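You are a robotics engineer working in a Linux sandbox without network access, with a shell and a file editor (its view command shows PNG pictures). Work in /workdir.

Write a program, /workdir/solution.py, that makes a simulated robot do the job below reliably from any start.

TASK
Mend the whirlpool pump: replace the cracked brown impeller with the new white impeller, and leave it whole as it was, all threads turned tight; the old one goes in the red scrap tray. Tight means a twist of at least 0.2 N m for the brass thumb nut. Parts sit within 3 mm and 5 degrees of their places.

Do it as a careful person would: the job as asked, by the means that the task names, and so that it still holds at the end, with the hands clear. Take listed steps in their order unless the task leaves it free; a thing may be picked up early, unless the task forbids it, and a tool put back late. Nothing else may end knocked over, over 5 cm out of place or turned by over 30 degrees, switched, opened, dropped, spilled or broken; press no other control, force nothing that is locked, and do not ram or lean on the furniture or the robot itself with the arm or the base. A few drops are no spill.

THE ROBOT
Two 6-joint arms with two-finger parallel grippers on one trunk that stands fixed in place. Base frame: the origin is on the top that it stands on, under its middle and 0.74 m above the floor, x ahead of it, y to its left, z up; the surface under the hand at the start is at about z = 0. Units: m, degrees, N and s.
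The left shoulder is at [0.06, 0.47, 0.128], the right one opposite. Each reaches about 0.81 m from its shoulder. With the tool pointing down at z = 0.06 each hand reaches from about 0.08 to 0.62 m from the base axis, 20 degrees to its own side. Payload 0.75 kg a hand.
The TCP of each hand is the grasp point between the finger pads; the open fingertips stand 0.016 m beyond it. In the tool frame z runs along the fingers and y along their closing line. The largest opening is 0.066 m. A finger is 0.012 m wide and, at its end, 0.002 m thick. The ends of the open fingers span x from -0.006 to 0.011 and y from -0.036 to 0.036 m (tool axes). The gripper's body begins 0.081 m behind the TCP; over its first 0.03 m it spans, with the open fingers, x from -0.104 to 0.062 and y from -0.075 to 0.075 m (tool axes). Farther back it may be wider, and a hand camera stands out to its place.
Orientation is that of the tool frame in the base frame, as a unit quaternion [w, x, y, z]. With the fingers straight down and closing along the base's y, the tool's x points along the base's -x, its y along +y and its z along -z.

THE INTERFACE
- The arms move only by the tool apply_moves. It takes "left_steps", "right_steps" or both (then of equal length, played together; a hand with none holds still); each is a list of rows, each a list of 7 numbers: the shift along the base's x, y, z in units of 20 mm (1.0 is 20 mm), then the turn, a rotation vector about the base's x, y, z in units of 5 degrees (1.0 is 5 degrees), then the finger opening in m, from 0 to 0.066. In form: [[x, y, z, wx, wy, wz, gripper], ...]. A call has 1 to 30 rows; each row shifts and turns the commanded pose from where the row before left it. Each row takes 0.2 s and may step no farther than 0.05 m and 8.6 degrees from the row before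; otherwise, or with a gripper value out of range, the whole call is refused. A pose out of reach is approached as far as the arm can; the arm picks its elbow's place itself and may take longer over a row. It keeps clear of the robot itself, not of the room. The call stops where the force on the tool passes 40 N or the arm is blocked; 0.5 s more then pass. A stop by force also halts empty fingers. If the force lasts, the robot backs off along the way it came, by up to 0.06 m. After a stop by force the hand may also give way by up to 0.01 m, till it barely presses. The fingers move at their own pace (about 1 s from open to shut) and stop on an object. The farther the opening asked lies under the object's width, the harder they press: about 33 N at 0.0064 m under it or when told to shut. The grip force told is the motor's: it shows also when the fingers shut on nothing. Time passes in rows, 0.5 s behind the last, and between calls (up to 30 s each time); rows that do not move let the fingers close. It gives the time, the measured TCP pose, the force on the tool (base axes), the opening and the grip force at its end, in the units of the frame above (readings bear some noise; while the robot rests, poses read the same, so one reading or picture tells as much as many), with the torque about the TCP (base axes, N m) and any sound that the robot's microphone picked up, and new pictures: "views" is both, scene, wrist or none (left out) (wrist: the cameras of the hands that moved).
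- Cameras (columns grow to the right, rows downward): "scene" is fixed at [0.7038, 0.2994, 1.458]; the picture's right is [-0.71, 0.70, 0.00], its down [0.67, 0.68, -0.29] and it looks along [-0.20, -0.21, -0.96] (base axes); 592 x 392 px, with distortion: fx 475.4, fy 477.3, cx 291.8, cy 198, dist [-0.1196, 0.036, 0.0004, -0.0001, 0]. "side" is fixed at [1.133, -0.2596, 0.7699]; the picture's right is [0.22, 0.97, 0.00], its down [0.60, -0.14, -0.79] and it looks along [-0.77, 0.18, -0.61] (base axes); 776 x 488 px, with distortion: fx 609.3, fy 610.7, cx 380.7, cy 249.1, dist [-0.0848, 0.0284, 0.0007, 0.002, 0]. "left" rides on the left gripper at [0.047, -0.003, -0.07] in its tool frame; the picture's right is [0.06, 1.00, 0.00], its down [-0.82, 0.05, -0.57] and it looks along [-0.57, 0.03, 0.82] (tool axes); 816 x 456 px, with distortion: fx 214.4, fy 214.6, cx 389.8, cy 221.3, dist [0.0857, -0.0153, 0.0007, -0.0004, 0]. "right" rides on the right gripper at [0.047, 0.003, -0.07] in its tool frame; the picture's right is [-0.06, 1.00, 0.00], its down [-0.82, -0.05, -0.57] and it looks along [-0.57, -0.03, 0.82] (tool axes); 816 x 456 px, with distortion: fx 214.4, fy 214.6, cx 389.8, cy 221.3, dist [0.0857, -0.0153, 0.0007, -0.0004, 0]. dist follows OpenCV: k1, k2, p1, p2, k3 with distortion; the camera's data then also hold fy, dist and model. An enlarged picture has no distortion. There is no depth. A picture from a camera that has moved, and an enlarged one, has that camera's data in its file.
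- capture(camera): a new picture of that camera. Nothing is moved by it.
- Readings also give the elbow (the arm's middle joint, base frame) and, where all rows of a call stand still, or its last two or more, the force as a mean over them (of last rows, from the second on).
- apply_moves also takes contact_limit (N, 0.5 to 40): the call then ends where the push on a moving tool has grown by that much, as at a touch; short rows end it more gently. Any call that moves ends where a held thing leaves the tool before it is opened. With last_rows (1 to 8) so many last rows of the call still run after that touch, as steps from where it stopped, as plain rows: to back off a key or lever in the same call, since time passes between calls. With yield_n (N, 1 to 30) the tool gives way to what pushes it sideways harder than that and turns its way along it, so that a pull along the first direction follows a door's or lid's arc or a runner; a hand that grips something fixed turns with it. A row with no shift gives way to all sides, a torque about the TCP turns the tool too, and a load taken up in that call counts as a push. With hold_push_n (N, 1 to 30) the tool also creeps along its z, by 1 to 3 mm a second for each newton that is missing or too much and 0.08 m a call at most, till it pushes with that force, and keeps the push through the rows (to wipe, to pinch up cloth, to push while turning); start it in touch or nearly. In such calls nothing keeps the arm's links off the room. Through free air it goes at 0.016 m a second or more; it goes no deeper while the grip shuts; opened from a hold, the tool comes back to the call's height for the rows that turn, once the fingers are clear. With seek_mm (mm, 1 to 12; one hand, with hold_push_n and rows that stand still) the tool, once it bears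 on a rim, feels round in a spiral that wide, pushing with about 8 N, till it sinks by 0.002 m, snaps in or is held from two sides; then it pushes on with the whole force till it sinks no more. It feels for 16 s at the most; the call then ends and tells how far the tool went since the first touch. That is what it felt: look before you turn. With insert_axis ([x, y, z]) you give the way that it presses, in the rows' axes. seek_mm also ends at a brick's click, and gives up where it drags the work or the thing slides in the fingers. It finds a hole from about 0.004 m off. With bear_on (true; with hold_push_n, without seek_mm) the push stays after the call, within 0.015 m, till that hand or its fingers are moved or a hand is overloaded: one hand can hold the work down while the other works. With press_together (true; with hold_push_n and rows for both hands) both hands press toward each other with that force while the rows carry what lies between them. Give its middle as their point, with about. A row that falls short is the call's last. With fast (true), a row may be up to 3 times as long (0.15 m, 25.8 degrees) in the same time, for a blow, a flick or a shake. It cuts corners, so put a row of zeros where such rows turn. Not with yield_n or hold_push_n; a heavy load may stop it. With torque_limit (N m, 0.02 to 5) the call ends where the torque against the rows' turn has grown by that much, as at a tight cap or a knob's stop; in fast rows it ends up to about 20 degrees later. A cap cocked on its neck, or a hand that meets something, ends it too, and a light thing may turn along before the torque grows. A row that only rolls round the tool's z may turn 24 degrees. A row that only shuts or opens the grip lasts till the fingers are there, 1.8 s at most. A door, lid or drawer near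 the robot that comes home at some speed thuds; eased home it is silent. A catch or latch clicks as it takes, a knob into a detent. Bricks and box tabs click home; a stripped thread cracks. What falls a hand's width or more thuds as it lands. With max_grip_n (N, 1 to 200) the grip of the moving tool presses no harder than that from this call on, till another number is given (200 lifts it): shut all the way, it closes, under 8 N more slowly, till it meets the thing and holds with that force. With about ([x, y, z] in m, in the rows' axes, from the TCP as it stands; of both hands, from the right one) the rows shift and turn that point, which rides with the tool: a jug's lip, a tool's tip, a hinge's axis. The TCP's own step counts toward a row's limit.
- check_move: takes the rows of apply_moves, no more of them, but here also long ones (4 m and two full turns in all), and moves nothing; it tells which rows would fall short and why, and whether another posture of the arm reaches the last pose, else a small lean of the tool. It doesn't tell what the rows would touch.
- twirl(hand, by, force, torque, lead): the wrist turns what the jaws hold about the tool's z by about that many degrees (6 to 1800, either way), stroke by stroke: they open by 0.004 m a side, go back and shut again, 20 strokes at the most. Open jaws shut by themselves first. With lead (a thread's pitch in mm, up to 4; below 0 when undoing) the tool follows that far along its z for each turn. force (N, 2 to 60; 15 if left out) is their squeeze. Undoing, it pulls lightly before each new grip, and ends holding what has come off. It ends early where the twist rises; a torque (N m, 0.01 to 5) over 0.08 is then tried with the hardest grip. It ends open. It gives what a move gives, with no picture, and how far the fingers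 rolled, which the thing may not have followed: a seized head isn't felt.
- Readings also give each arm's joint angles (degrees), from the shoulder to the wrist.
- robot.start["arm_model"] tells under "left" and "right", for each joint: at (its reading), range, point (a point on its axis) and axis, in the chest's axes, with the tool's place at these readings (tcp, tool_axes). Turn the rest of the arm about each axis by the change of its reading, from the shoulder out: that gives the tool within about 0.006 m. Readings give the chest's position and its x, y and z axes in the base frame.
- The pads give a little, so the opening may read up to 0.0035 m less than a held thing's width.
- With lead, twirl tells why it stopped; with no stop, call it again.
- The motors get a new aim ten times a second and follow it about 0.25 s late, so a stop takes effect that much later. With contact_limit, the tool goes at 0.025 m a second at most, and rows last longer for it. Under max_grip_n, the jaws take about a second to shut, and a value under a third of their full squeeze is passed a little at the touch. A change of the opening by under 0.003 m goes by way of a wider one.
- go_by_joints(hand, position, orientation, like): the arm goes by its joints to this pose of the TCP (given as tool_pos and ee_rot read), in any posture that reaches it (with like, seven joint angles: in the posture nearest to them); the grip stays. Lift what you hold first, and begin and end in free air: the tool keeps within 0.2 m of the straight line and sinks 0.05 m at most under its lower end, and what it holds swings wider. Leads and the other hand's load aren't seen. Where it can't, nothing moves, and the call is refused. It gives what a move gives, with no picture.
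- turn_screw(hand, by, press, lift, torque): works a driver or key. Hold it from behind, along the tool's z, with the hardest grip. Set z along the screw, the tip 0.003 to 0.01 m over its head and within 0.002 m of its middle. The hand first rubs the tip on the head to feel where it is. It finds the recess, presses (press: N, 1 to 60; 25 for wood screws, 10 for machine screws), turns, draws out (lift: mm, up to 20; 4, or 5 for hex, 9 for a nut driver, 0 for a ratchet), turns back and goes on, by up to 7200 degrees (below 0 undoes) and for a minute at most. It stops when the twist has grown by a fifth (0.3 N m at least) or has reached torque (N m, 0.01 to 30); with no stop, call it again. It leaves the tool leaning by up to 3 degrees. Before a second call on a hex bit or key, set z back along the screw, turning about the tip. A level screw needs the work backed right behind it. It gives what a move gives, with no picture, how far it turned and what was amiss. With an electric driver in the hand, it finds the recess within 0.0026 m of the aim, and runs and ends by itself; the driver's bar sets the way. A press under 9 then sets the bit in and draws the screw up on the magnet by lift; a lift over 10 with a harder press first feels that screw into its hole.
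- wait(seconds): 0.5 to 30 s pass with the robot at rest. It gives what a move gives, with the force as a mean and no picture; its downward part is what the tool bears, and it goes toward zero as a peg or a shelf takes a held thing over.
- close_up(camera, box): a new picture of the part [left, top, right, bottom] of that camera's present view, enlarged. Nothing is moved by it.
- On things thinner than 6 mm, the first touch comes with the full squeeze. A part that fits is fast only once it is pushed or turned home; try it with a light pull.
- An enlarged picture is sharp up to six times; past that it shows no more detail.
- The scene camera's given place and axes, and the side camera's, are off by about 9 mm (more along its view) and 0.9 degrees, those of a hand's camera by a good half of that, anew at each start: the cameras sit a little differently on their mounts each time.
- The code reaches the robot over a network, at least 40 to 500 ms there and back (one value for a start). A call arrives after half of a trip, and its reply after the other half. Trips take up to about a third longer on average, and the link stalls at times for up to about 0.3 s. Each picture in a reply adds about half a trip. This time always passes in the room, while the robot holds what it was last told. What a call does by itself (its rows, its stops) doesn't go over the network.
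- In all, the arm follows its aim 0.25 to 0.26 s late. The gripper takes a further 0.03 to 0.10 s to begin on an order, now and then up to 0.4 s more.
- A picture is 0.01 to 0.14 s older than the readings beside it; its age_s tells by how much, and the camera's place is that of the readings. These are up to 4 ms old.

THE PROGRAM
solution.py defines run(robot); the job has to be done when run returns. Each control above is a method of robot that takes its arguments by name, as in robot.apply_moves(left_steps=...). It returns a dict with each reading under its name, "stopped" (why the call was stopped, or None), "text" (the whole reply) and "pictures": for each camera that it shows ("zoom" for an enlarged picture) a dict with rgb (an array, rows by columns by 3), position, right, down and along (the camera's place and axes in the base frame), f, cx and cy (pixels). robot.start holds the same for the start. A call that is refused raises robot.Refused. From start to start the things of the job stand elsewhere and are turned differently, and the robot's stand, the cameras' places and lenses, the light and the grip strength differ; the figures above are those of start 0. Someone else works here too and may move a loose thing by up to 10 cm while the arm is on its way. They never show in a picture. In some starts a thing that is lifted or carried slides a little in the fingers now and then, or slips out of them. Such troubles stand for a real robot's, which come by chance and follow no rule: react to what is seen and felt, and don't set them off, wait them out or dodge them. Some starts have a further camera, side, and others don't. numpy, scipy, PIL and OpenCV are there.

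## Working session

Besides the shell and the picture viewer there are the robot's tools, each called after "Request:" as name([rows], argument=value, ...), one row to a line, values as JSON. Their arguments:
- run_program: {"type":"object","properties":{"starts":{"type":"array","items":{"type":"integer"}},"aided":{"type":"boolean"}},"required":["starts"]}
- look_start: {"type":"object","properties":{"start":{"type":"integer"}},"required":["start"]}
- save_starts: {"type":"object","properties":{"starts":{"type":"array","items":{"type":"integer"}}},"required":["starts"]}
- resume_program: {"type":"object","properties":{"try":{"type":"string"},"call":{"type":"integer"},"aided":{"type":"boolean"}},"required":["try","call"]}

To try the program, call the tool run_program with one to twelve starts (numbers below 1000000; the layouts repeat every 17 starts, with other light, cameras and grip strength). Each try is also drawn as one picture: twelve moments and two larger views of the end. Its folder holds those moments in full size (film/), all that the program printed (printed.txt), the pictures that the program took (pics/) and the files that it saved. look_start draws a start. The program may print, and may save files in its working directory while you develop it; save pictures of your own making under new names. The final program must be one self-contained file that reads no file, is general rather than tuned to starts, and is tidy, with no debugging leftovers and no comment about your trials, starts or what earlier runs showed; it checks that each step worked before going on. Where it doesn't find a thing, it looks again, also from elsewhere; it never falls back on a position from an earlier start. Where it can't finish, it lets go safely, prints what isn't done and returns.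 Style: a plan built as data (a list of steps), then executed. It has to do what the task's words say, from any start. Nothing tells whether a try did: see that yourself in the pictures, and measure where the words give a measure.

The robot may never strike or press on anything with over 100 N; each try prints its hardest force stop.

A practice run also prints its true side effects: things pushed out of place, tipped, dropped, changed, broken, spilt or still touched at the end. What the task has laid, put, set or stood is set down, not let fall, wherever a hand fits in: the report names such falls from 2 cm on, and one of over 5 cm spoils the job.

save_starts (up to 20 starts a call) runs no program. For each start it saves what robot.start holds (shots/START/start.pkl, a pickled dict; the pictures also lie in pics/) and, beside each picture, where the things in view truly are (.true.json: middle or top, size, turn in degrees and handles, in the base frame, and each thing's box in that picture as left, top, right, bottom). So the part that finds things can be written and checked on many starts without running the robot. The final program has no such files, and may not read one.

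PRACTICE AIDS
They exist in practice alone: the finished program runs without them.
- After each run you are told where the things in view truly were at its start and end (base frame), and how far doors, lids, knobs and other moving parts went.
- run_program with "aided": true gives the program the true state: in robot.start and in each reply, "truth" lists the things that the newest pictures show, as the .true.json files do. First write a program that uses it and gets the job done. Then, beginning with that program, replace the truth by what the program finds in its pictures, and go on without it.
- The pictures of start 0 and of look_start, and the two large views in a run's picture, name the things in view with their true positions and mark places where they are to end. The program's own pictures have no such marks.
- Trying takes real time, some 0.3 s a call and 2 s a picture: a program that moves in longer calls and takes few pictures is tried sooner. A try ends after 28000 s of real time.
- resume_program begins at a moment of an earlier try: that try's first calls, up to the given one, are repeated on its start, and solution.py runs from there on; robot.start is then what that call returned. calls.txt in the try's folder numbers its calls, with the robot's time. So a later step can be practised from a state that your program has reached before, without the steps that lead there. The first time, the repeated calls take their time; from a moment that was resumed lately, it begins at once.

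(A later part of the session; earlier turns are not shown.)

```bash
cd /workdir; cut -c1-220 runs/010_start0/printed.txt | head -150
```

```text
         r t 3.7 p [ 302.2 -472.4  334.5] lag [ 2.2 -2.4  4.5] [ 0.7  0.3 -0.3] w 0.0661 F [7.2, -0.1, 5.5] T [-0.1, -0.24, -0.05] 
cal 0.8578057939248954 [ 42.2  -4.2 -66.6] [ 47.4  -3.6 -70.7] [-0.0617 -0.0065 -0.0608]
== nut 1 0.42242278611040285 -58.18308545709929 0
hover    l t 11.8 p [281.2 115.5 217.3] lag [-1.6  4.5 -0.7] [0.1 1.1 0. ] w 0.0451 F [-6.9, 11.0, -4.8] T [0.28, 0.0, -0.03] 
    hover pump 0.85 563 twist [-2.5  0.2  0. ] [297.   38.  134.7] yaw 117.6 ax [ 0. -0.]
    near pump 0.87 530 twist [-2.5  0.2  0. ] [297.4  37.9 135.6] yaw 117.7 ax [ 0. -0.]
    settled 2 [-0.5 -1.1 -3.1]
    down pump 0.90 480 twist [-2.5  0.3  0. ] [297.2  38.  135.9] yaw 117.5 ax [0. 0.]
    settled 0 [-0.3 -0.1  0.5]
         l t 20.9 p [286.6 115.2 179.4] lag [-1.   1.4  4.7] [-0.4  0.7 -0.2] w 0.0382 F [1.2, -1.9, 5.0] T [0.25, 0.03, 0.02] 
    at+ pump 0.77 221 twist [-1.9  0.1  0. ] [297.3  38.3 135.2] yaw 117.7 ax [-0.  0.]
    at- pump 0.82 450 twist [-2.7  0.7  0. ] [297.1  37.9 135.4] yaw 117.7 ax [-0. -0.]
    settled 2 [-0.2  0.1 -2.3]
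shut     l t 32.8 p [286.4 115.2 177.9] lag [ 0.5  0.8 -6.7] [ 2.2  1.9 -0. ] w 0.026 F [7.6, -11.4, 1.0] T [0.39, 0.28, -0.03] 
stroke0  l t 35.6 p [286.8 115.6 178.4] lag [ 0.9  1.2 -6.2] [ 1.   0.1 -0.2] w 0.026 F [3.5, -5.9, 0.2] T [0.03, 0.11, -0.04] 
shut     l t 42.1 p [285.5 115.2 184.6] lag [-0.4  0.8  0. ] [0.8 1.3 0.3] w 0.0256 F [-3.4, 4.0, 0.0] T [-0.24, 0.02, -0.02] 
stroke1  l t 44.9 p [287.4 116.4 184.3] lag [ 1.5  2.  -0.3] [ 0.6 -0.5 -0.3] w 0.0256 F [6.2, -7.5, 5.9] T [0.2, 0.09, -0.04] 
stroke2  l t 53.9 p [286.2 115.7 184.5] lag [ 0.3  1.3 -0.1] [ 0.4 -0.4 -0.4] w 0.026 F [3.6, -5.9, 2.2] T [0.58, 0.24, 0.0] 
    s3 pump 0.62 181 twist [-1.9  0.1  0. ] [297.9  38.6 135. ] yaw 117.9 ax [-0. -0.]
    [([0.295, 0.034, 0.081], 119.0, 0)]
    s7 pump 0.62 182 twist [-1.9  0.1  0. ] [297.9  38.8 135. ] yaw 118.2 ax [-0. -0.]
    [([0.295, 0.034, 0.081], 119.0, 0)]
    s11 pump 0.65 181 twist [-1.9  0.2  0. ] [298.   39.3 134.9] yaw 118.4 ax [ 0. -0.]
    [([0.295, 0.035, 0.081], 119.0, 0)]
stroke12 l t 150.6 p [286.1 116.9 184.8] lag [0.2 2.5 0.2] [ 0.7 -0.2 -0.1] w 0.0248 F [0.5, -1.0, 5.8] T [-0.06, 0.06, -0.02] 
stroke13 l t 159.8 p [286.5 116.3 184.4] lag [ 0.6  1.9 -0.2] [ 0.7 -0.1  0. ] w 0.0251 F [6.0, -9.2, 8.5] T [0.21, 0.26, 0.01] 
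    free pump 0.84 372 twist [-2.5  0.3  0. ] [297.2  38.8 135.3] yaw 118.3 ax [-0. -0.]
    nut on stud 0.74 280 [-0.8 -0.7 11.5] yaw 0.0 ax [0.6 0. ]
    settled 2 [ 0.9 -0.4  0.3]
grip     l t 170.0 p [286.8 115.2 182.6] lag [-0.8  2.7  0. ] [ 0.2  0.9 -0.1] w 0.0262 F [-1.7, 4.1, 0.1] T [0.12, -0.03, 0.03] 
lift     l t 171.7 p [286.3 116.1 184.9] lag [-1.3  3.6 -3.7] [0.4 1.1 0. ] w 0.0262 F [-4.8, 8.0, -7.2] T [-0.17, -0.24, -0.06] 
lift     l t 173.3 p [286.5 115.2 191.4] lag [-1.1  2.7 -3.2] [0.4 1.1 0. ] w 0.0262 F [-5.4, 8.5, -7.5] T [-0.13, -0.21, 0.0] 
lift     l t 174.9 p [286.2 115.7 195.9] lag [-1.4  3.2 -4.7] [0.6 1.2 0. ] w 0.0262 F [-4.7, 7.3, -7.3] T [-0.19, -0.22, 0.01] 
lift     l t 176.5 p [286.8 114.9 203.2] lag [-0.8  2.4 -3.4] [0.4 1.1 0. ] w 0.0262 F [-5.9, 10.2, -6.3] T [-0.19, -0.22, 0.0] 
    lifted pump 0.85 392 twist [-2.6  0.2  0. ] [297.4  38.4 135.3] yaw 118.2 ax [ 0. -0.]
    nut in hand 0.80 187 [286.7 114.8 167.7] yaw 98.4 ax [0.1 0.5]
    before [286.7 115.1 167.4] yaw 98.4 ax [0.1 0.4]
above    l t 183.1 p [239.1 311.3  54.5] lag [-0.9  1.3  7. ] [-1.1  0.4 -0.3] w 0.0262 F [1.0, -0.8, 3.5] T [0.07, 0.18, 0.06] 
lower    l t 184.3 p [239.4 311.1  51.7] lag [-0.6  1.1  7.2] [-1.   0.5 -0.3] w 0.0262 F [0.7, -1.7, 4.7] T [0.13, 0.25, 0.09] 
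lower    l t 185.4 p [239.5 311.1  48.2] lag [-0.5  1.1  6.7] [-1.   0.5 -0.3] w 0.0262 F [1.2, -1.8, 5.1] T [0.13, 0.27, 0.07] 
lower    l t 186.5 p [239.3 311.5  44.9] lag [-0.7  1.5  6.4] [-1.   0.5 -0.2] w 0.0262 F [1.1, -1.1, 4.8] T [0.08, 0.2, 0.07] 
lower    l t 187.7 p [239.6 311.   42.5] lag [-0.4  1.   7. ] [-1.1  0.4 -0.2] w 0.0262 F [1.2, 0.1, 5.4] T [0.11, 0.21, 0.07] 
lower    l t 188.8 p [239.2 311.5  38.9] lag [-0.8  1.5  6.4] [-1.   0.5 -0.2] w 0.0262 F [0.8, -0.5, 4.9] T [0.08, 0.25, 0.05] 
lower    l t 190.0 p [239.4 310.9  36.2] lag [-0.6  0.9  6.7] [-1.   0.5 -0.2] w 0.0262 F [0.8, -0.8, 4.4] T [0.12, 0.24, 0.05] 
lower    l t 191.2 p [239.8 310.5  35.8] lag [-0.2  0.5  9.3] [-1.3  0.2 -0.2] w 0.0262 F [-0.5, -0.2, 20.1] T [0.15, 0.26, 0.04] 
open     l t 192.5 p [239.5 311.8  32.8] lag [-0.5  1.8  6.3] [-0.8  0.1  0.1] w 0.04 F [0.6, 1.1, 3.0] T [-0.07, -0.16, -0.04] 
== nut 2 0.566649227257907 -58.56575125430934 20
hover    l t 201.2 p [355.4  -9.6 214.3] lag [-0.2  3.9 -4. ] [ 0.2  1.1 -0. ] w 0.04 F [-5.1, 10.2, -2.7] T [0.14, 0.22, 0.01] 
    hover pump 0.83 264 twist [-2.6  0.2  0. ] [298.9  39.4 132.6] yaw 118.2 ax [-0. -0.]
    near pump 0.84 312 twist [-2.4  0.3  0. ] [299.2  39.1 133. ] yaw 118.3 ax [ 0. -0.]
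    settled 2 [ 0.4 -0.3 -6.1]
    down pump 0.79 287 twist [-2.3  0.5  0. ] [299.3  39.  134.9] yaw 118.3 ax [-0. -0.]
    settled 2 [ 0.  -0.1  0. ]
         l t 215.2 p [357.6 -13.  177.9] lag [  0.1   2.  -18.9] [1.7 2.2 0.1] w 0.038 F [-0.1, -0.8, -6.2] T [0.04, -0.09, 0.0] 
    at55 pump 0.81 328 twist [-1.9 -0.   0. ] [299.3  38.9 135. ] yaw 118.8 ax [0. 0.]
         l t 217.8 p [356.  -10.4 174.4] lag [-1.6  2.5 -3.5] [ 0.3  0.3 -0.5] w 0.038 F [-9.9, 20.8, -7.1] T [-0.19, -0.01, -0.08] 
    at0 pump 0.77 277 twist [-2.7  0.1  0. ] [299.5  39.8 133.8] yaw 118.3 ax [-0.  0.]
         l t 220.9 p [358.1 -12.8 163.5] lag [  0.2  -0.3 -14.5] [ 1.1  1.3 -0.1] w 0.038 F [12.1, -21.2, 4.1] T [0.22, 0.02, 0.0] 
    at-55 pump 0.74 223 twist [-2.7  0.6  0. ] [299.1  39.5 132.6] yaw 117.9 ax [ 0. -0.]
         l t 224.2 p [355.6 -10.7 173.5] lag [-2.1  1.4 -3.3] [0.9 1.5 0.2] w 0.038 F [-15.1, 19.0, -7.3] T [-0.07, -0.22, 0.07] 
    settled 2 [-0.3 -0.3  0.6]
shut     l t 229.9 p [357.  -12.9 176.7] lag [  1.9  -0.3 -15.6] [ 1.5  2.3 -0.1] w 0.0262 F [19.9, -25.5, 6.4] T [0.28, 0.3, -0.13] 
stroke0  l t 233.9 p [358.  -12.5 179. ] lag [1.  0.3 3.4] [-1.1 -0.6 -0.1] w 0.0262 F [-4.9, 14.3, -0.1] T [-0.48, 0.09, -0.11] 
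shut     l t 241.1 p [358.4 -10.3 172.7] lag [ 1.4  2.5 -2.9] [0.7 1.4 0.2] w 0.0257 F [-4.5, 7.5, 0.0] T [-0.04, -0.21, 0.12] 
stroke1  l t 244.9 p [355.4 -12.7 175.1] lag [-1.6  0.1 -0.5] [-0.7  0.1 -0.6] w 0.0254 F [-6.7, 16.5, 0.2] T [-0.41, -0.02, -0.1] 
stroke2  l t 256.2 p [355.5 -12.5 175.1] lag [-1.5  0.3 -0.5] [-0.5  0.  -0.5] w 0.025 F [-4.3, 9.2, -0.7] T [-0.17, 0.17, -0.08] 
    s3 pump 0.72 215 twist [-1.9  0.1  0. ] [299.3  38.5 135.6] yaw 118.8 ax [-0. -0.]
    [([0.295, 0.035, 0.081], 119.0, 0)]
    s7 pump 0.70 227 twist [-1.9  0.1  0. ] [299.4  38.6 135.4] yaw 118.8 ax [0. 0.]
    [([0.295, 0.035, 0.081], 119.0, 0)]
    s11 pump 0.74 221 twist [-1.9  0.1  0. ] [299.4  38.7 135.3] yaw 118.8 ax [-0.  0.]
    [([0.295, 0.035, 0.081], 119.0, 0)]
    s15 pump 0.71 221 twist [-1.8  0.1  0. ] [299.8  38.6 135.5] yaw 118.8 ax [ 0. -0.]
    [([0.295, 0.035, 0.081], 119.0, 0)]
    s19 pump 0.73 224 twist [-1.8  0.1  0. ] [299.4  38.5 135.5] yaw 118.8 ax [-0. -0.]
    [([0.295, 0.035, 0.081], 119.0, 0)]
stroke20 l t 471.0 p [356.3 -13.2 178.2] lag [-1.8 -0.3 -0.3] [-0.7 -0.  -0.6] w 0.0251 F [-6.8, 15.4, -0.9] T [-0.3, -0.01, -0.06] 
stroke21 l t 482.4 p [357.  -12.8 178.7] lag [-1.1  0.1  0.2] [-0.8 -0.2 -0.6] w 0.0252 F [-5.4, 11.6, -0.7] T [-0.39, -0.05, -0.12] 
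    free pump 0.69 162 twist [-2.6  0.   0. ] [299.6  39.5 132.8] yaw 118.3 ax [-0.  0.]
    nut on stud 0.80 316 [-0.3 -0.1 12.3] yaw 0.0 ax [-0.3 -0.3]
    settled 2 [0.6 0.2 1.3]
grip     l t 493.4 p [357.8 -12.4 182.8] lag [  0.2   0.8 -17.2] [1.5 1.8 0.1] w 0.0265 F [7.8, -11.7, 0.1] T [0.14, 0.24, -0.01] 
lift     l t 494.9 p [357.9 -12.2 188. ] lag [  0.3   1.  -18. ] [1.5 1.7 0.1] w 0.0264 F [-1.0, 3.3, -7.6] T [-0.24, -0.08, -0.01] 
lift     l t 496.5 p [357.8 -12.4 197. ] lag [  0.2   0.8 -15. ] [1.2 1.5 0.1] w 0.0264 F [-3.7, 6.0, -8.3] T [-0.19, -0.13, -0.02] 
lift     l t 498.2 p [357.8 -12.5 206.5] lag [  0.2   0.7 -11.5] [ 0.9  1.3 -0.1] w 0.0264 F [-3.8, 3.8, -5.1] T [-0.18, -0.22, 0.08] 
lift     l t 499.7 p [357.5 -11.9 214.6] lag [-0.1  1.3 -9.4] [ 0.9  1.2 -0.2] w 0.0264 F [-6.9, 12.0, -8.1] T [-0.14, -0.27, 0.03] 
    lifted pump 0.80 181 twist [-2.7  0.   0. ] [299.9  38.5 132.8] yaw 118.4 ax [0. 0.]
    nut in hand 0.87 176 [357.9 -13.1 177.6] yaw -41.9 ax [-0.7  2.3]
    before [357.8 -12.2 176.9] yaw -41.9 ax [-1.   0.6]
above    l t 506.9 p [218.6 251.6  55.1] lag [-1.4  1.6  6.1] [-0.6  0.6 -0.1] w 0.0264 F [1.1, -0.3, 4.0] T [0.03, 0.15, 0.06] 
lower    l t 508.0 p [219.4 251.1  51.6] lag [-0.6  1.1  5.6] [-0.6  0.6  0.2] w 0.0264 F [1.8, -0.2, 5.0] T [0.16, 0.2, 0.07] 
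lower    l t 509.2 p [219.1 250.8  48.7] lag [-0.9  0.8  5.7] [-0.6  0.5  0.2] w 0.0264 F [1.2, -0.3, 4.4] T [0.15, 0.21, 0.09] 
lower    l t 510.4 p [219.2 251.1  45.8] lag [-0.8  1.1  5.8] [-0.5  0.5  0.2] w 0.0264 F [1.7, -0.2, 4.1] T [0.18, 0.18, 0.07] 
lower    l t 511.5 p [219.3 250.6  42.6] lag [-0.7  0.6  5.6] [-0.7  0.4  0.2] w 0.0264 F [1.4, -1.2, 4.4] T [0.16, 0.19, 0.09] 
lower    l t 512.6 p [219.3 250.7  39.6] lag [-0.7  0.7  5.6] [-0.5  0.5  0.1] w 0.0264 F [0.9, -0.9, 4.2] T [0.21, 0.21, 0.04] 
lower    l t 513.8 p [219.2 250.2  36.9] lag [-0.8  0.2  5.9] [-0.7  0.6 -0.1] w 0.0264 F [1.2, -1.0, 5.5] T [0.17, 0.21, 0.07] 
lower    l t 515.0 p [220.4 248.8  36.6] lag [ 0.4 -1.2  8.6] [-1.2  0.2  0. ] w 0.0265 F [-0.3, 0.5, 13.0] T [0.21, 0.27, 0.06] 
open     l t 516.4 p [219.4 250.5  33.6] lag [-0.6  0.5  5.6] [-0.8  0.5 -0.1] w 0.0398 F [0.6, -0.7, 3.5] T [-0.04, -0.14, -0.06] 
== nut 0 0.49891013563677594 -69.9284711122552 0
hover    l t 524.5 p [232.1   4.8 214. ] lag [ 0.8  3.4 -1.8] [0.2 0.8 0.6] w 0.0398 F [-6.3, 17.4, -8.3] T [-0.06, -0.13, 0.05] 
    hover pump 0.85 446 twist [-2.4  0.2  0. ] [300.3  37.8 134.7] yaw 118.5 ax [-0.  0.]
    near pump 0.81 353 twist [-2.3  0.2  0. ] [300.6  37.4 136.1] yaw 118.4 ax [-0. -0.]
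    settled 2 [-0.   0.9 -0.9]
    down pump 0.83 277 twist [-2.3  0.2  0. ] [300.9  37.3 134.8] yaw 118.2 ax [ 0. -0.]
    settled 2 [-1.7  1.4  0.4]
         l t 538.0 p [230.5   1.8 178.2] lag [-0.8  1.1 -6.7] [0.7 1.1 0.2] w 0.0383 F [-1.3, 4.3, -2.8] T [-0.22, 0.01, -0.04] 
    at+ pump 0.85 398 twist [-1.6  0.5  0. ] [301.4  37.4 134.8] yaw 118.1 ax [0. 0.]
    at- pump 0.81 298 twist [-2.1  0.9  0. ] [300.2  37.7 134.9] yaw 118.5 ax [-0. -0.]
    settled 2 [-0.7  0.8 -5.5]
shut     l t 549.3 p [231.1   0.6 173.9] lag [  0.9   0.6 -12.9] [2.9 1.5 0.4] w 0.0259 F [0.0, 2.6, -4.3] T [-0.2, -0.04, -0.05] 
stroke0  l t 552.0 p [231.6   1.4 174.7] lag [  1.4   1.4 -12.1] [ 1.7  0.2 -0.3] w 0.0259 F [4.0, -12.7, -0.6] T [0.13, 0.2, -0.04] 
shut     l t 558.4 p [230.1   1.3 184.8] lag [-0.1  1.3 -2. ] [1.5 1.1 0.3] w 0.0258 F [-4.5, 13.6, -1.2] T [-0.35, -0.09, -0.01] 
stroke1  l t 561.2 p [231.7   2.1 184.6] lag [ 1.5  2.1 -2.2] [ 0.7 -0.4 -0.2] w 0.0257 F [2.5, -5.5, 6.5] T [0.04, 0.1, -0.02] 
stroke2  l t 570.6 p [231.1   2.2 185.3] lag [ 0.9  2.2 -1.5] [ 0.5 -0.3 -0.2] w 0.0253 F [5.6, -13.5, 12.4] T [0.58, 0.35, -0.04] 
    s3 pump 0.85 291 twist [-1.5  0.3  0. ] [300.   38.4 134.9] yaw 117.6 ax [ 0. -0.]
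    [([0.294, 0.035, 0.081], 119.0, 0)]
    s7 pump 0.85 293 twist [-1.3  0.2  0. ] [299.8  38.  135.1] yaw 117.5 ax [-0.  0.]
    [([0.294, 0.035, 0.081], 118.0, 0)]
    s11 pump 0.84 288 twist [-1.5  0.2  0. ] [299.7  38.1 135. ] yaw 117.2 ax [-0. -0.]
    [([0.294, 0.035, 0.081], 118.0, 0)]
stroke12 l t 667.1 p [230.3   2.8 185.5] lag [ 0.1  2.8 -1.3] [ 0.9 -0.3 -0.5] w 0.025 F [0.5, 1.2, 4.1] T [0.09, 0.11, -0.02] 
stroke13 l t 676.5 p [230.    2.9 186. ] lag [-0.2  2.9 -0.8] [ 0.9 -0.3  0.1] w 0.0249 F [-1.6, 5.7, 1.1] T [0.04, 0.11, -0.04] 
    free pump 0.72 194 twist [-2.3  0.1  0. ] [298.7  37.5 134.6] yaw 117.6 ax [-0.  0.]
    nut on stud 0.73 284 [-0.2  0.7 11.7] yaw 0.0 ax [ 0.6 -0.6]
    settled 2 [-0.4 -0.6 -0.6]
grip     l t 687.1 p [230.1   0.4 181. ] lag [-0.8  1.2 -2.6] [0.4 0.9 0. ] w 0.0261 F [1.1, -2.5, 3.1] T [0.24, 0.15, -0.02] 
lift     l t 688.7 p [230.1   0.9 186.1] lag [-0.8  1.7 -3.5] [0.4 0.9 0. ] w 0.0261 F [-5.6, 16.8, -7.2] T [-0.27, -0.01, 0.01] 
lift     l t 690.4 p [229.7   0.9 192.6] lag [-1.2  1.7 -3. ] [ 0.3  0.8 -0.1] w 0.0261 F [-7.2, 19.4, -8.3] T [-0.27, -0.03, 0.01] 
lift     l t 692.0 p [229.8   0.9 198.5] lag [-1.1  1.7 -3.1] [0.3 0.8 0. ] w 0.0261 F [-7.1, 20.2, -8.7] T [-0.27, -0.04, 0.0] 
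lift     l t 693.5 p [229.9   1.2 203.6] lag [-1.  2. -4.] [0.4 0.9 0. ] w 0.0261 F [-6.9, 18.6, -8.8] T [-0.26, -0.04, -0.01] 
    lifted pump 0.77 276 twist [-2.3  0.3  0. ] [299.2  37.4 134.8] yaw 117.6 ax [-0. -0.]
    nut in hand 0.73 182 [230.2   2.  169.2] yaw -152.4 ax [-1.6  0.6]
    before [229.7   1.7 168.9] yaw -152.4 ax [-0.6  0.3]
above    l t 700.4 p [268.5 231.3  51.2] lag [-1.5  1.3  4.8] [-0.7  0.4  0.2] w 0.0261 F [1.7, -1.4, 4.7] T [0.07, 0.16, 0.08] 
lower    l t 701.5 p [268.6 230.9  48. ] lag [-1.4  0.9  4.6] [-0.9  0.4  0.2] w 0.0261 F [1.8, -1.6, 4.5] T [0.14, 0.24, 0.03] 
lower    l t 702.7 p [269.  230.6  44.6] lag [-1.   0.6  4.2] [-0.7  0.4  0.2] w 0.0261 F [1.3, -0.4, 4.6] T [0.17, 0.24, 0.09] 
lower    l t 704.0 p [269.  230.6  41.9] lag [-1.   0.6  4.5] [-0.7  0.4  0.2] w 0.0261 F [1.4, -2.0, 3.5] T [0.1, 0.21, 0.08] 
lower    l t 705.2 p [269.2 230.4  38.9] lag [-0.8  0.4  4.5] [-0.7  0.4  0.2] w 0.0261 F [0.9, -1.2, 4.3] T [0.14, 0.23, 0.05] 
lower    l t 706.4 p [269.2 230.5  35.6] lag [-0.8  0.5  4.2] [-0.7  0.4  0.2] w 0.0261 F [2.1, -0.6, 4.2] T [0.14, 0.2, 0.04] 
lower    l t 707.5 p [269.4 230.2  34.8] lag [-0.6  0.2  6.4] [-0.9  0.4  0.2] w 0.0261 F [0.5, -0.7, 11.3] T [0.17, 0.3, 0.07] 
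lower    l t 708.9 p [270.3 229.2  34.7] lag [ 0.3 -0.8  9.3] [-1.1  0.1  0.2] w 0.0261 F [0.5, 0.8, 19.1] T [0.13, 0.26, 0.09] 
open     l t 710.2 p [269.3 230.5  30.1] lag [-0.7  0.5  4.7] [-0.9  0.3  0.2] w 0.0402 F [0.8, -1.0, 4.1] T [0.04, 0.1, 0.02] 
    cover pump 0.83 612 twist [-2.9  0.5  0. ] [297.2  37.8 134.9] yaw 117.5 ax [0. 0.]
    cover pump 0.79 595 twist [-1.8 -0.2  0. ] [298.3  38.3 134.6] yaw 117.5 ax [0. 0.]
    cover pump 0.84 588 twist [-2.5 -0.2  0. ] [298.2  37.4 134.4] yaw 117.7 ax [-0. -0.]
```

View /workdir/runs/010_start0/film.png

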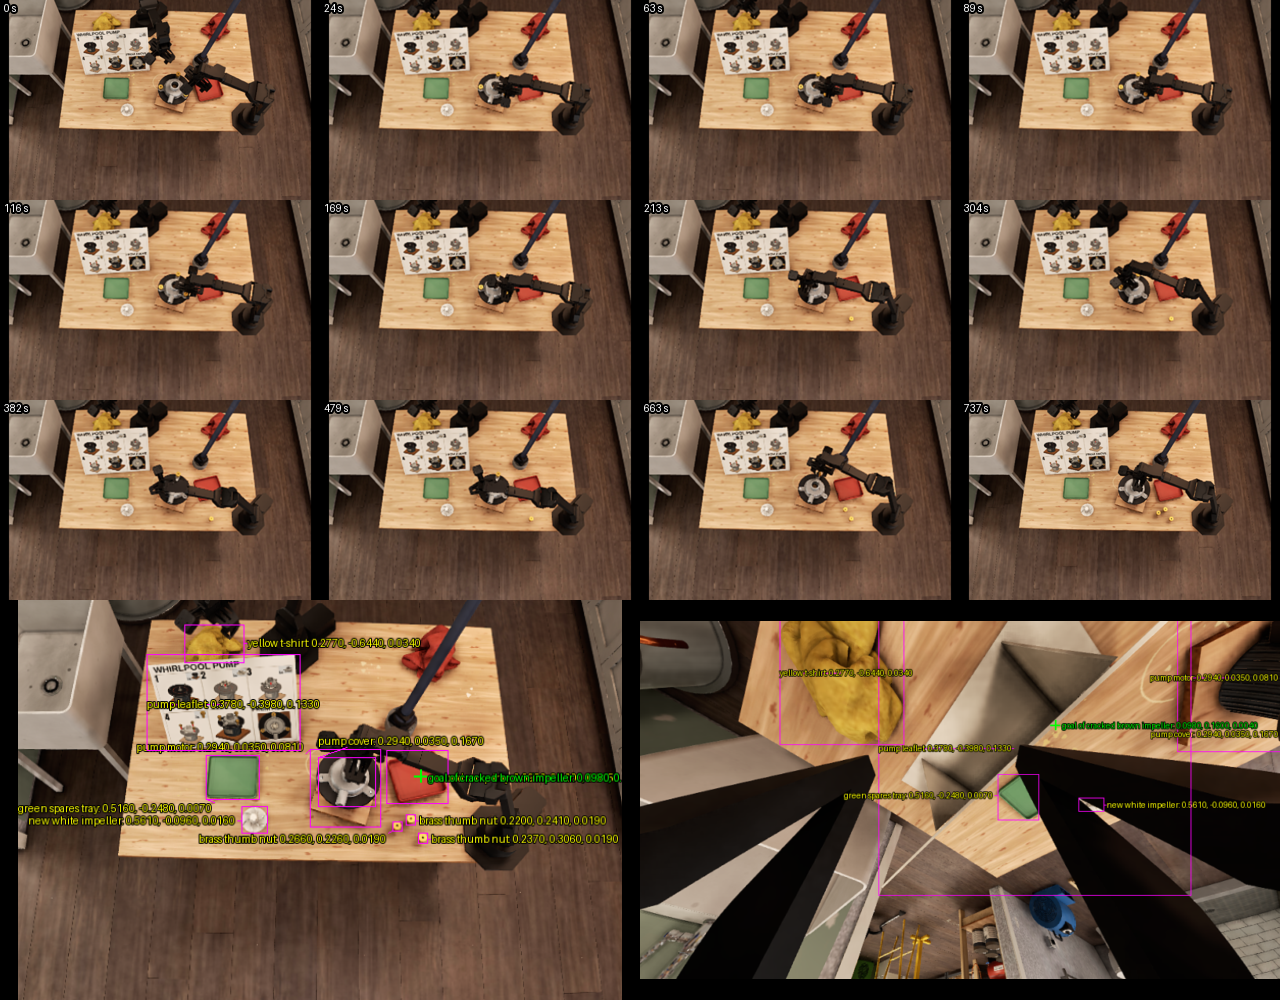

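```bash
cd /workdir && head -30 runs/010_start0/calls.txt; tail -5 runs/010_start0/calls.txt; ls -la --time-style=full-iso runs/010_start0 runs/010_start0/pics | head -40; ls runs/010_start0/pics | wc -l
```

```text
1 3.7 s apply_moves
2 6.0 s apply_moves
3 7.4 s apply_moves
4 7.8 s capture
5 9.6 s close_up
6 11.8 s apply_moves
7 12.2 s capture
8 14.8 s apply_moves
9 15.2 s capture
10 16.8 s apply_moves
11 18.0 s apply_moves
12 19.3 s apply_moves
13 20.9 s apply_moves
14 21.4 s capture
15 23.7 s apply_moves
16 24.1 s capture
17 27.2 s apply_moves
18 27.6 s capture
19 29.2 s apply_moves
20 30.3 s apply_moves
21 31.4 s apply_moves
22 32.8 s apply_moves
23 35.6 s apply_moves
24 37.8 s apply_moves
25 40.5 s apply_moves
26 42.1 s apply_moves
27 44.9 s apply_moves
28 47.0 s apply_moves
29 49.8 s apply_moves
30 51.1 s apply_moves
372 733.2 s apply_moves
373 733.7 s capture
374 735.4 s close_up
375 736.2 s close_up
376 736.8 s close_up
runs/010_start0:
total 30808
drwxr-xr-x  4 agent agent     4096 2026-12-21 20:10:05.256975955 +0000 .
drwxr-xr-x 11 agent agent     4096 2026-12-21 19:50:05.584946419 +0000 ..
-rw-r--r--  1 agent agent     8642 1970-01-01 00:00:00.000000000 +0000 calls.txt
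drwxr-xr-x  2 agent agent     4096 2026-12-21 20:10:05.120975952 +0000 film
-rw-r--r--  1 agent agent  1484475 1970-01-01 00:00:00.000000000 +0000 film.png
drwxr-xr-x  2 agent agent     4096 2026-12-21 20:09:34.172975190 +0000 pics
-rw-r--r--  1 agent agent    14267 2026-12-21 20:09:28.016975039 +0000 printed.txt
-rw-r--r--  1 agent agent 29978742 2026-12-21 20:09:34.284975193 +0000 rec.pkl
-rw-r--r--  1 agent agent    31924 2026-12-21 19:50:05.596337721 +0000 solution.py

runs/010_start0/pics:
total 33732
drwxr-xr-x 2 agent agent   4096 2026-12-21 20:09:34.172975190 +0000 .
drwxr-xr-x 4 agent agent   4096 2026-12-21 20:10:05.256975955 +0000 ..
-rw-r--r-- 1 agent agent    276 1970-01-01 00:00:00.000000000 +0000 000_left.json
-rw-r--r-- 1 agent agent 509492 1970-01-01 00:00:00.000000000 +0000 000_left.png
-rw-r--r-- 1 agent agent    278 1970-01-01 00:00:00.000000000 +0000 000_right.json
-rw-r--r-- 1 agent agent 495652 1970-01-01 00:00:00.000000000 +0000 000_right.png
-rw-r--r-- 1 agent agent    275 1970-01-01 00:00:00.000000000 +0000 000_scene.json
-rw-r--r-- 1 agent agent 311048 1970-01-01 00:00:00.000000000 +0000 000_scene.png
-rw-r--r-- 1 agent agent    274 1970-01-01 00:00:00.000000000 +0000 000_side.json
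-rw-r--r-- 1 agent agent 571046 1970-01-01 00:00:00.000000000 +0000 000_side.png
-rw-r--r-- 1 agent agent    279 1970-01-01 00:00:00.000000000 +0000 005_left.json
-rw-r--r-- 1 agent agent 474355 1970-01-01 00:00:00.000000000 +0000 005_left.png
-rw-r--r-- 1 agent agent    196 1970-01-01 00:00:00.000000000 +0000 006_zoom.json
-rw-r--r-- 1 agent agent 414891 1970-01-01 00:00:00.000000000 +0000 006_zoom.png
-rw-r--r-- 1 agent agent    278 1970-01-01 00:00:00.000000000 +0000 009_left.json
-rw-r--r-- 1 agent agent 479647 1970-01-01 00:00:00.000000000 +0000 009_left.png
-rw-r--r-- 1 agent agent    278 1970-01-01 00:00:00.000000000 +0000 011_left.json
-rw-r--r-- 1 agent agent 484037 1970-01-01 00:00:00.000000000 +0000 011_left.png
-rw-r--r-- 1 agent agent    274 1970-01-01 00:00:00.000000000 +0000 017_left.json
-rw-r--r-- 1 agent agent 461754 1970-01-01 00:00:00.000000000 +0000 017_left.png
-rw-r--r-- 1 agent agent    277 1970-01-01 00:00:00.000000000 +0000 020_left.json
-rw-r--r-- 1 agent agent 477259 1970-01-01 00:00:00.000000000 +0000 020_left.png
-rw-r--r-- 1 agent agent    280 1970-01-01 00:00:00.000000000 +0000 022_left.json
-rw-r--r-- 1 agent agent 463424 1970-01-01 00:00:00.000000000 +0000 022_left.png
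-rw-r--r-- 1 agent agent    276 1970-01-01 00:00:00.000000000 +0000 047_left.json
-rw-r--r-- 1 agent agent 470304 1970-01-01 00:00:00.000000000 +0000 047_left.png
148
```

```bash
cd /workdir && cut -c1-170 runs/007_start0/printed.txt | head -75
```

```text
go       2.3 cmd [ 0.  0. 40.] pos [-1.3  0.6 45.2] err [-1.3  0.6  5.2] F [2. 0. 5.] rot [-0.8 -0.1  0.3]
 wait    3.8 cmd [ 0.  0. 40.] pos [-1.2  0.4 44.7] err [-1.2  0.4  4.7] F [ 2. -1.  5.] rot [-0.8  0.1  0.2]
 wait    5.3 cmd [ 0.  0. 40.] pos [-1.3  0.4 44.2] err [-1.3  0.4  4.2] F [ 1. -1.  4.] rot [-0.9  0.   0.2]
down     6.6 cmd [0. 0. 0.] pos [-0.7  0.4  2.3] err [-0.7  0.4  2.3] F [ 7. -0.  5.] rot [-0.9  0.4  0.3]
 wait    8.0 cmd [0. 0. 0.] pos [-0.8  0.4  1.2] err [-0.8  0.4  1.2] F [6. 0. 5.] rot [-0.9  0.4  0.3]
 wait    9.4 cmd [0. 0. 0.] pos [-1.   0.4  1. ] err [-1.   0.4  1. ] F [ 6. -1.  5.] rot [-0.9  0.5  0.3]
 wait    10.9 cmd [0. 0. 0.] pos [-1.1  0.4  0.8] err [-1.1  0.4  0.8] F [ 5. -0.  4.] rot [-0.9  0.5  0.2]
 wait    16.9 cmd [0. 0. 0.] pos [-1.5  0.4  0.2] err [-1.5  0.4  0.2] F [3. 0. 2.] rot [-0.9  0.6  0.2]
zero     18.1 cmd [0. 0. 0.] pos [-1.5  0.4  0.1] err [-1.5  0.4  0.1] F [ 3. -0.  3.] rot [-0.9  0.6  0.2]
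zero     19.4 cmd [0. 0. 0.] pos [-1.6  0.3  0. ] err [-1.6  0.3  0. ] F [3. 0. 1.] rot [-0.9  0.6  0.2]
zero     20.6 cmd [0. 0. 0.] pos [-1.6  0.3 -0.1] err [-1.6  0.3 -0.1] F [2. 0. 1.] rot [-0.9  0.6  0.2]
up       21.9 cmd [ 0.  0. 40.] pos [-3.   0.  38.4] err [-3.   0.  -1.6] F [-12.  -1.  -7.] rot [-0.9  0.7  0.1]
 wait    23.4 cmd [ 0.  0. 40.] pos [-3.   0.3 39.6] err [-3.   0.3 -0.4] F [-12.  -1.  -6.] rot [-0.9  0.7  0.1]
 wait    24.9 cmd [ 0.  0. 40.] pos [-2.8  0.3 39.8] err [-2.8  0.3 -0.2] F [-10.  -1.  -6.] rot [-0.9  0.6  0.1]
 wait    30.8 cmd [ 0.  0. 40.] pos [-2.2  0.1 40.3] err [-2.2  0.1  0.3] F [-7. -1. -4.] rot [-0.9  0.6  0.1]
zero     31.9 cmd [ 0.  0. 40.] pos [-2.1  0.1 40.3] err [-2.1  0.1  0.3] F [-7. -0. -2.] rot [-0.9  0.5  0.1]
zero     33.1 cmd [ 0.  0. 40.] pos [-2.1  0.1 40.4] err [-2.1  0.1  0.4] F [-6.  0. -4.] rot [-0.9  0.5  0.1]
down     34.4 cmd [0. 0. 0.] pos [-0.3  0.3  2.3] err [-0.3  0.3  2.3] F [ 8. -0.  4.] rot [-0.9  0.5  0.2]
 wait    35.8 cmd [0. 0. 0.] pos [-0.6  0.3  1.6] err [-0.6  0.3  1.6] F [ 7. -1.  4.] rot [-1.1  0.5  0.2]
-1       37.0 cmd [ 0.  0. -1.] pos [-0.4  0.5  1. ] err [-0.4  0.5  2. ] F [7. 0. 5.] rot [-1.   0.4  0.2]
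-1       38.2 cmd [ 0.  0. -2.] pos [-0.4  0.4 -0.4] err [-0.4  0.4  1.6] F [7. 0. 6.] rot [-1.   0.4  0.2]
-1       39.4 cmd [ 0.  0. -3.] pos [-0.3  0.4 -1.3] err [-0.3  0.4  1.7] F [7. 0. 6.] rot [-1.   0.4  0.2]
+1       40.6 cmd [ 0.  0. -2.] pos [-0.4  0.4 -1.5] err [-0.4  0.4  0.5] F [4. 1. 2.] rot [-1.   0.4  0.2]
+1       41.8 cmd [ 0.  0. -1.] pos [-0.6  0.4 -1.6] err [-0.6  0.4 -0.6] F [-0. -1.  1.] rot [-1.1  0.5  0.2]
+1       42.9 cmd [0. 0. 0.] pos [-1.3  0.4 -1.6] err [-1.3  0.4 -1.6] F [-1.  1. -2.] rot [-1.   0.6  0.2]
+1       44.1 cmd [0. 0. 1.] pos [-1.9  0.4 -1.5] err [-1.9  0.4 -2.5] F [-6. -1. -4.] rot [-1.   0.8  0.2]
+1       45.4 cmd [0. 0. 2.] pos [-2.1  0.5 -1.4] err [-2.1  0.5 -3.4] F [-5.  0. -5.] rot [-1.1  1.1  0.2]
+1       46.6 cmd [0. 0. 3.] pos [-2.2  0.4 -0.2] err [-2.2  0.4 -3.2] F [-9.  0. -6.] rot [-1.1  1.1  0.2]
up       48.0 cmd [ 0.  0. 40.] pos [-2.7  0.3 36.9] err [-2.7  0.3 -3.1] F [-11.   0.  -7.] rot [-1.   0.8  0.1]
down     50.9 cmd [0. 0. 0.] pos [-0.8  0.4  0.5] err [-0.8  0.4  0.5] F [ 8. -0.  5.] rot [-0.9  0.5  0.2]
 wait    52.3 cmd [0. 0. 0.] pos [-0.9  0.4  0.2] err [-0.9  0.4  0.2] F [ 7. -0.  4.] rot [-0.9  0.5  0.2]
r+1      53.6 cmd [1. 0. 0.] pos [-0.9  0.4  0.1] err [-1.9  0.4  0.1] F [ 1. -1.  1.] rot [-1.   0.6  0.2]
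r+1      54.9 cmd [2. 0. 0.] pos [-0.9  0.4  0. ] err [-2.9  0.4  0. ] F [-6. -1. -1.] rot [-1.   0.6  0.2]
r+1      56.0 cmd [3. 0. 0.] pos [-0.6  0.4 -0.2] err [-3.6  0.4 -0.2] F [-12.  -1.  -4.] rot [-1.   0.6  0.2]
t+2      57.2 cmd [3. 2. 0.] pos [-0.4  1.3  0.2] err [-3.4 -0.7  0.2] F [-13.  -1.  -6.] rot [-1.   0.6  0.1]
t+2      58.3 cmd [3. 4. 0.] pos [-0.2  3.   0.3] err [-3.2 -1.   0.3] F [-13.   0.  -4.] rot [-1.   0.6  0.1]
t+2      59.5 cmd [3. 6. 0.] pos [ 0.1  5.2 -0.1] err [-2.9 -0.8 -0.1] F [-5. -0. -1.] rot [-1.   0.6  0.1]
t-2      60.7 cmd [3. 4. 0.] pos [ 0.1  5.2 -0.1] err [-2.9  1.2 -0.1] F [-6.  0. -1.] rot [-1.   0.6  0.1]
t-2      61.9 cmd [3. 2. 0.] pos [-0.1  3.7  0.2] err [-3.1  1.7  0.2] F [-9.  1. -4.] rot [-1.   0.6  0.2]
t-2      63.1 cmd [3. 0. 0.] pos [0.  2.1 0.1] err [-3.   2.1  0.1] F [-6.  0. -1.] rot [-1.   0.6  0.2]
t-2      64.3 cmd [ 3. -2.  0.] pos [ 0.1 -0.4  0.2] err [-2.9  1.6  0.2] F [-6.  0. -1.] rot [-1.   0.6  0.2]
t-2      65.5 cmd [ 3. -4.  0.] pos [ 0.2 -1.6  0.3] err [-2.8  2.4  0.3] F [-6.  1. -0.] rot [-0.9  0.5  0.2]
up       66.9 cmd [ 0.  0. 40.] pos [-2.1 -0.9 35.9] err [-2.1 -0.9 -4.1] F [-10.  -0.  -5.] rot [-1.   0.8  0.1]
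down     69.9 cmd [0. 0. 0.] pos [-0.3 -0.4 -0.7] err [-0.3 -0.4 -0.7] F [10. -1.  4.] rot [-1.   0.7  0.1]
 wait    71.3 cmd [0. 0. 0.] pos [-0.8 -0.4 -1.7] err [-0.8 -0.4 -1.7] F [10. -0.  4.] rot [-1.   0.8  0.1]
```

```bash
cd /workdir && cut -c1-170 runs/008_start0/printed.txt | head -70; cut -c1-170 runs/009_start0/printed.txt | head -30
```

```text
go     2.2 dq [-0.2  -0.13 -0.72  0.6   0.9   0.03] tau [-0.  -1.5 -1.2  0.   0.  -0. ] err [-1.4  0.7  5.3] fk [ 0.1 -0.1 -0.6]
       3.7 dq [-0.56  0.22 -0.4   1.07  0.61 -0.41] tau [ 0.2 -1.1 -3.3  0.1 -1.8 -0. ] err [-0.4  0.5 -0.1] fk [0.3 0.1 0.5]
back   4.9 dq [-0.3   0.13 -0.08  0.7   0.41 -0.27] tau [ 0.2 -1.  -3.1 -0.  -1.7 -0. ] err [-0.7  0.3 -0.4] fk [-0.1  0.3 -0.1]
 dith  8.5 dq [-0.4   0.33  0.02  0.8   0.41 -0.27] tau [ 0.   0.3 -0.3  0.  -0.5 -0. ] err [-1.   0.5 -2.3] fk [ 0.4  0.4 -0.2]
       9.8 dq [-0.45  1.05 -0.52  0.66  0.82 -0.17] tau [-0.3 -0.5 -4.3 -0.1 -2.9  0. ] err [ 0.9  1.  -5.3] fk [ 0.  -0.3  0.2]
back   11.1 dq [-0.6  -0.37  0.42  1.2   0.51 -0.77] tau [-0.   1.3  4.4  0.1  2.5 -0. ] err [-2.6  3.1  0.7] fk [ 0.1 -0.3 -0.1]
Traceback (most recent call last):
  File "solution.py", line 173, in run
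    if i%3==1: dither(amp,[1.5,-1.35,1.2,-1.05,.9,-.75,.6,-.45,.3,0])
               ~~~~~~^^^^^^^^^^^^^^^^^^^^^^^^^^^^^^^^^^^^^^^^^^^^^^^^
  File "solution.py", line 164, in dither
    L.upd(robot.apply_moves(left_steps=rows));log(' dith')
          ~~~~~~~~~~~~~~~~~^^^^^^^^^^^^^^^^^
Refused: row 2 steps farther than a row can; nothing moved
go     2.2 dq [-0.2  -0.13 -0.72  0.6   0.9   0.03] tau [-0.  -1.5 -1.2  0.   0.  -0. ] err [-1.4  0.7  5.3] fk [ 0.1 -0.1 -0.6]
       3.7 dq [-0.56  0.22 -0.4   1.07  0.61 -0.41] tau [ 0.2 -1.1 -3.3  0.1 -1.8 -0. ] err [-0.4  0.5 -0.1] fk [0.3 0.1 0.5]
back   4.9 dq [-0.3   0.13 -0.08  0.7   0.41 -0.27] tau [ 0.2 -1.  -3.1 -0.  -1.7 -0. ] err [-0.7  0.3 -0.4] fk [-0.1  0.3 -0.1]
 dith  8.5 dq [-0.5   0.33  0.12  0.6   0.51 -0.27] tau [-0.2  0.6  0.8 -0.1  0.4 -0.1] err [-0.4  2.2 -3. ] fk [ 0.3  0.2 -0. ]
       9.7 dq [-0.45  1.15 -0.62  0.66  1.02 -0.47] tau [-0.2 -0.5 -4.4 -0.1 -2.9  0. ] err [ 1.   0.7 -5.3] fk [-0.2  0.1 -0. ]
back   10.9 dq [-0.3  -0.47  0.72  0.9   0.01 -0.77] tau [ 0.1  1.3  4.3  0.1  2.5 -0. ] err [-3.   2.3  0.2] fk [ 0.1 -0.7 -0.4]
 dith  13.8 dq [-0.4   0.23  0.12  0.9   0.41 -0.27] tau [ 0.2 -0.  -0.5  0.1 -0.3  0. ] err [-1.4  1.2 -2.3] fk [ 0.2 -0.2  0. ]
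       15.3 dq [-0.62  0.88 -0.38  0.85  0.58 -0.91] tau [ 0.2 -0.1 -3.7 -0.  -2.5 -0. ] err [ 1.2  0.7 -4.4] fk [ 0.2 -0.   0.2]
back   16.6 dq [-0.4  -0.47  0.82  1.    0.21 -0.37] tau [0.4 1.2 4.3 0.2 2.5 0. ] err [-3.6  2.7 -0.4] fk [ 0.2 -0.  -0.4]
 dith  22.8 dq [-0.4   0.23  0.02  0.7   0.51 -0.37] tau [-0.2 -0.3 -1.1 -0.1 -0.5  0. ] err [-1.   1.3 -1.7] fk [ 0.3  0.2 -0. ]
       24.0 dq [-0.34  0.49 -0.54  1.09  0.18 -0.66] tau [ 0.2 -0.8 -3.   0.1 -2.  -0. ] err [ 0.2 -2.2 -0.8] fk [ 0.2 -0.  -0.2]
back   25.1 dq [-0.4   0.23  0.12  0.4   0.91 -0.17] tau [-0.4  1.8  3.6 -0.3  1.9  0. ] err [-1.4  3.8 -2. ] fk [ 0.2 -0.3 -0.2]
 dith  28.8 dq [-0.5   0.23  0.02  0.8   0.41 -0.57] tau [ 0.   0.1 -0.6  0.1 -0.4 -0. ] err [-0.3  1.1 -1.6] fk [ 0.1  0.4 -0.1]
       30.0 dq [-0.31  0.4  -0.42  0.63  0.77 -0.55] tau [-0.1 -0.8 -3.4 -0.1 -2.1 -0. ] err [-0.1  0.8 -0.8] fk [-0.3 -0.2 -0. ]
back   31.2 dq [-0.6   0.23  0.42  1.2   0.31 -0.67] tau [-0.1  1.4  2.9  0.   1.3 -0. ] err [-1.4  1.9 -4.1] fk [-0.  -0.1  0.3]
 dith  34.3 dq [-0.3   0.43 -0.08  0.8   0.41 -0.37] tau [-0.2  0.  -1.3  0.  -0.9 -0. ] err [-0.7  0.2 -2.8] fk [-0.1 -0.2  0.1]
       35.4 dq [-0.58  0.84 -0.28  1.01  0.06 -0.83] tau [ 0.1  0.1 -3.8  0.1 -3.1 -0. ] err [ 1.8 -0.9 -5. ] fk [-0.1  0.   0.3]
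back   36.6 dq [-0.4   0.43  0.62  0.6   0.61 -0.17] tau [ 0.4  2.1  3.  -0.   1.3  0. ] err [-2.1  3.4 -5.8] fk [-0.  -0.  -0.5]
 dith  42.6 dq [-0.4   0.13  0.12  0.7   0.51 -0.47] tau [-0.1  0.8  1.1 -0.   0.3 -0. ] err [-1.   1.7 -1.4] fk [-0.   0.1 -0.1]
       44.0 dq [-0.48  0.57  0.44  1.04  0.13 -0.59] tau [-0.5  2.   2.4 -0.   0.5 -0. ] err [-0.9  1.1 -6.2] fk [-0.1 -0.2 -0.6]
back   45.3 dq [-0.3   0.13 -0.28  0.4   0.51  0.03] tau [-0.5 -1.5 -3.1 -0.3 -1.4  0. ] err [-0.1  0.9  0.6] fk [ 0.3  0.1 -0.1]
 dith  49.0 dq [-0.4   0.33  0.22  0.8   0.41 -0.37] tau [-0.4  0.7  0.3 -0.1 -0.2 -0. ] err [-1.2  1.2 -3.5] fk [ 0.1  0.2 -0. ]
       50.5 dq [-0.3  -0.32  0.59  0.41  0.34 -0.57] tau [ 0.2  1.4  4.5 -0.2  2.6  0. ] err [-2.2  3.1 -0.3] fk [-0.  -0.2 -0.2]
back   51.8 dq [-0.6   1.13 -0.48  1.1   0.81 -0.37] tau [-0.4 -0.3 -4.6 -0.  -3.2  0. ] err [ 1.3  0.3 -6. ] fk [-0.6 -0.1  0.2]
 dith  54.8 dq [-0.3   0.53  0.12  0.7   0.41 -0.37] tau [-0.1  1.1  0.9 -0.  -0.1  0. ] err [-1.   1.  -4.9] fk [ 0.  -0.3  0.4]
       56.2 dq [-0.43  1.03  0.4   0.44  0.68 -0.27] tau [ 0.2  2.4  1.9 -0.1  0.3 -0. ] err [-1.   2.7 -9.7] fk [ 0.2  0.1 -0.1]
back   57.5 dq [-0.6   0.53  0.02  1.2   0.51 -0.77] tau [ 0.1  1.8  2.5  0.1  0.8 -0. ] err [-0.4  1.3 -3.9] fk [-0.2 -0.3 -0. ]
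 dith  63.5 dq [-0.3   0.33 -0.08  0.7   0.51 -0.07] tau [ 0.1  0.5  0.2  0.1 -0.1  0. ] err [-1.   0.7 -2.3] fk [ 0.1 -0.1  0.3]
```

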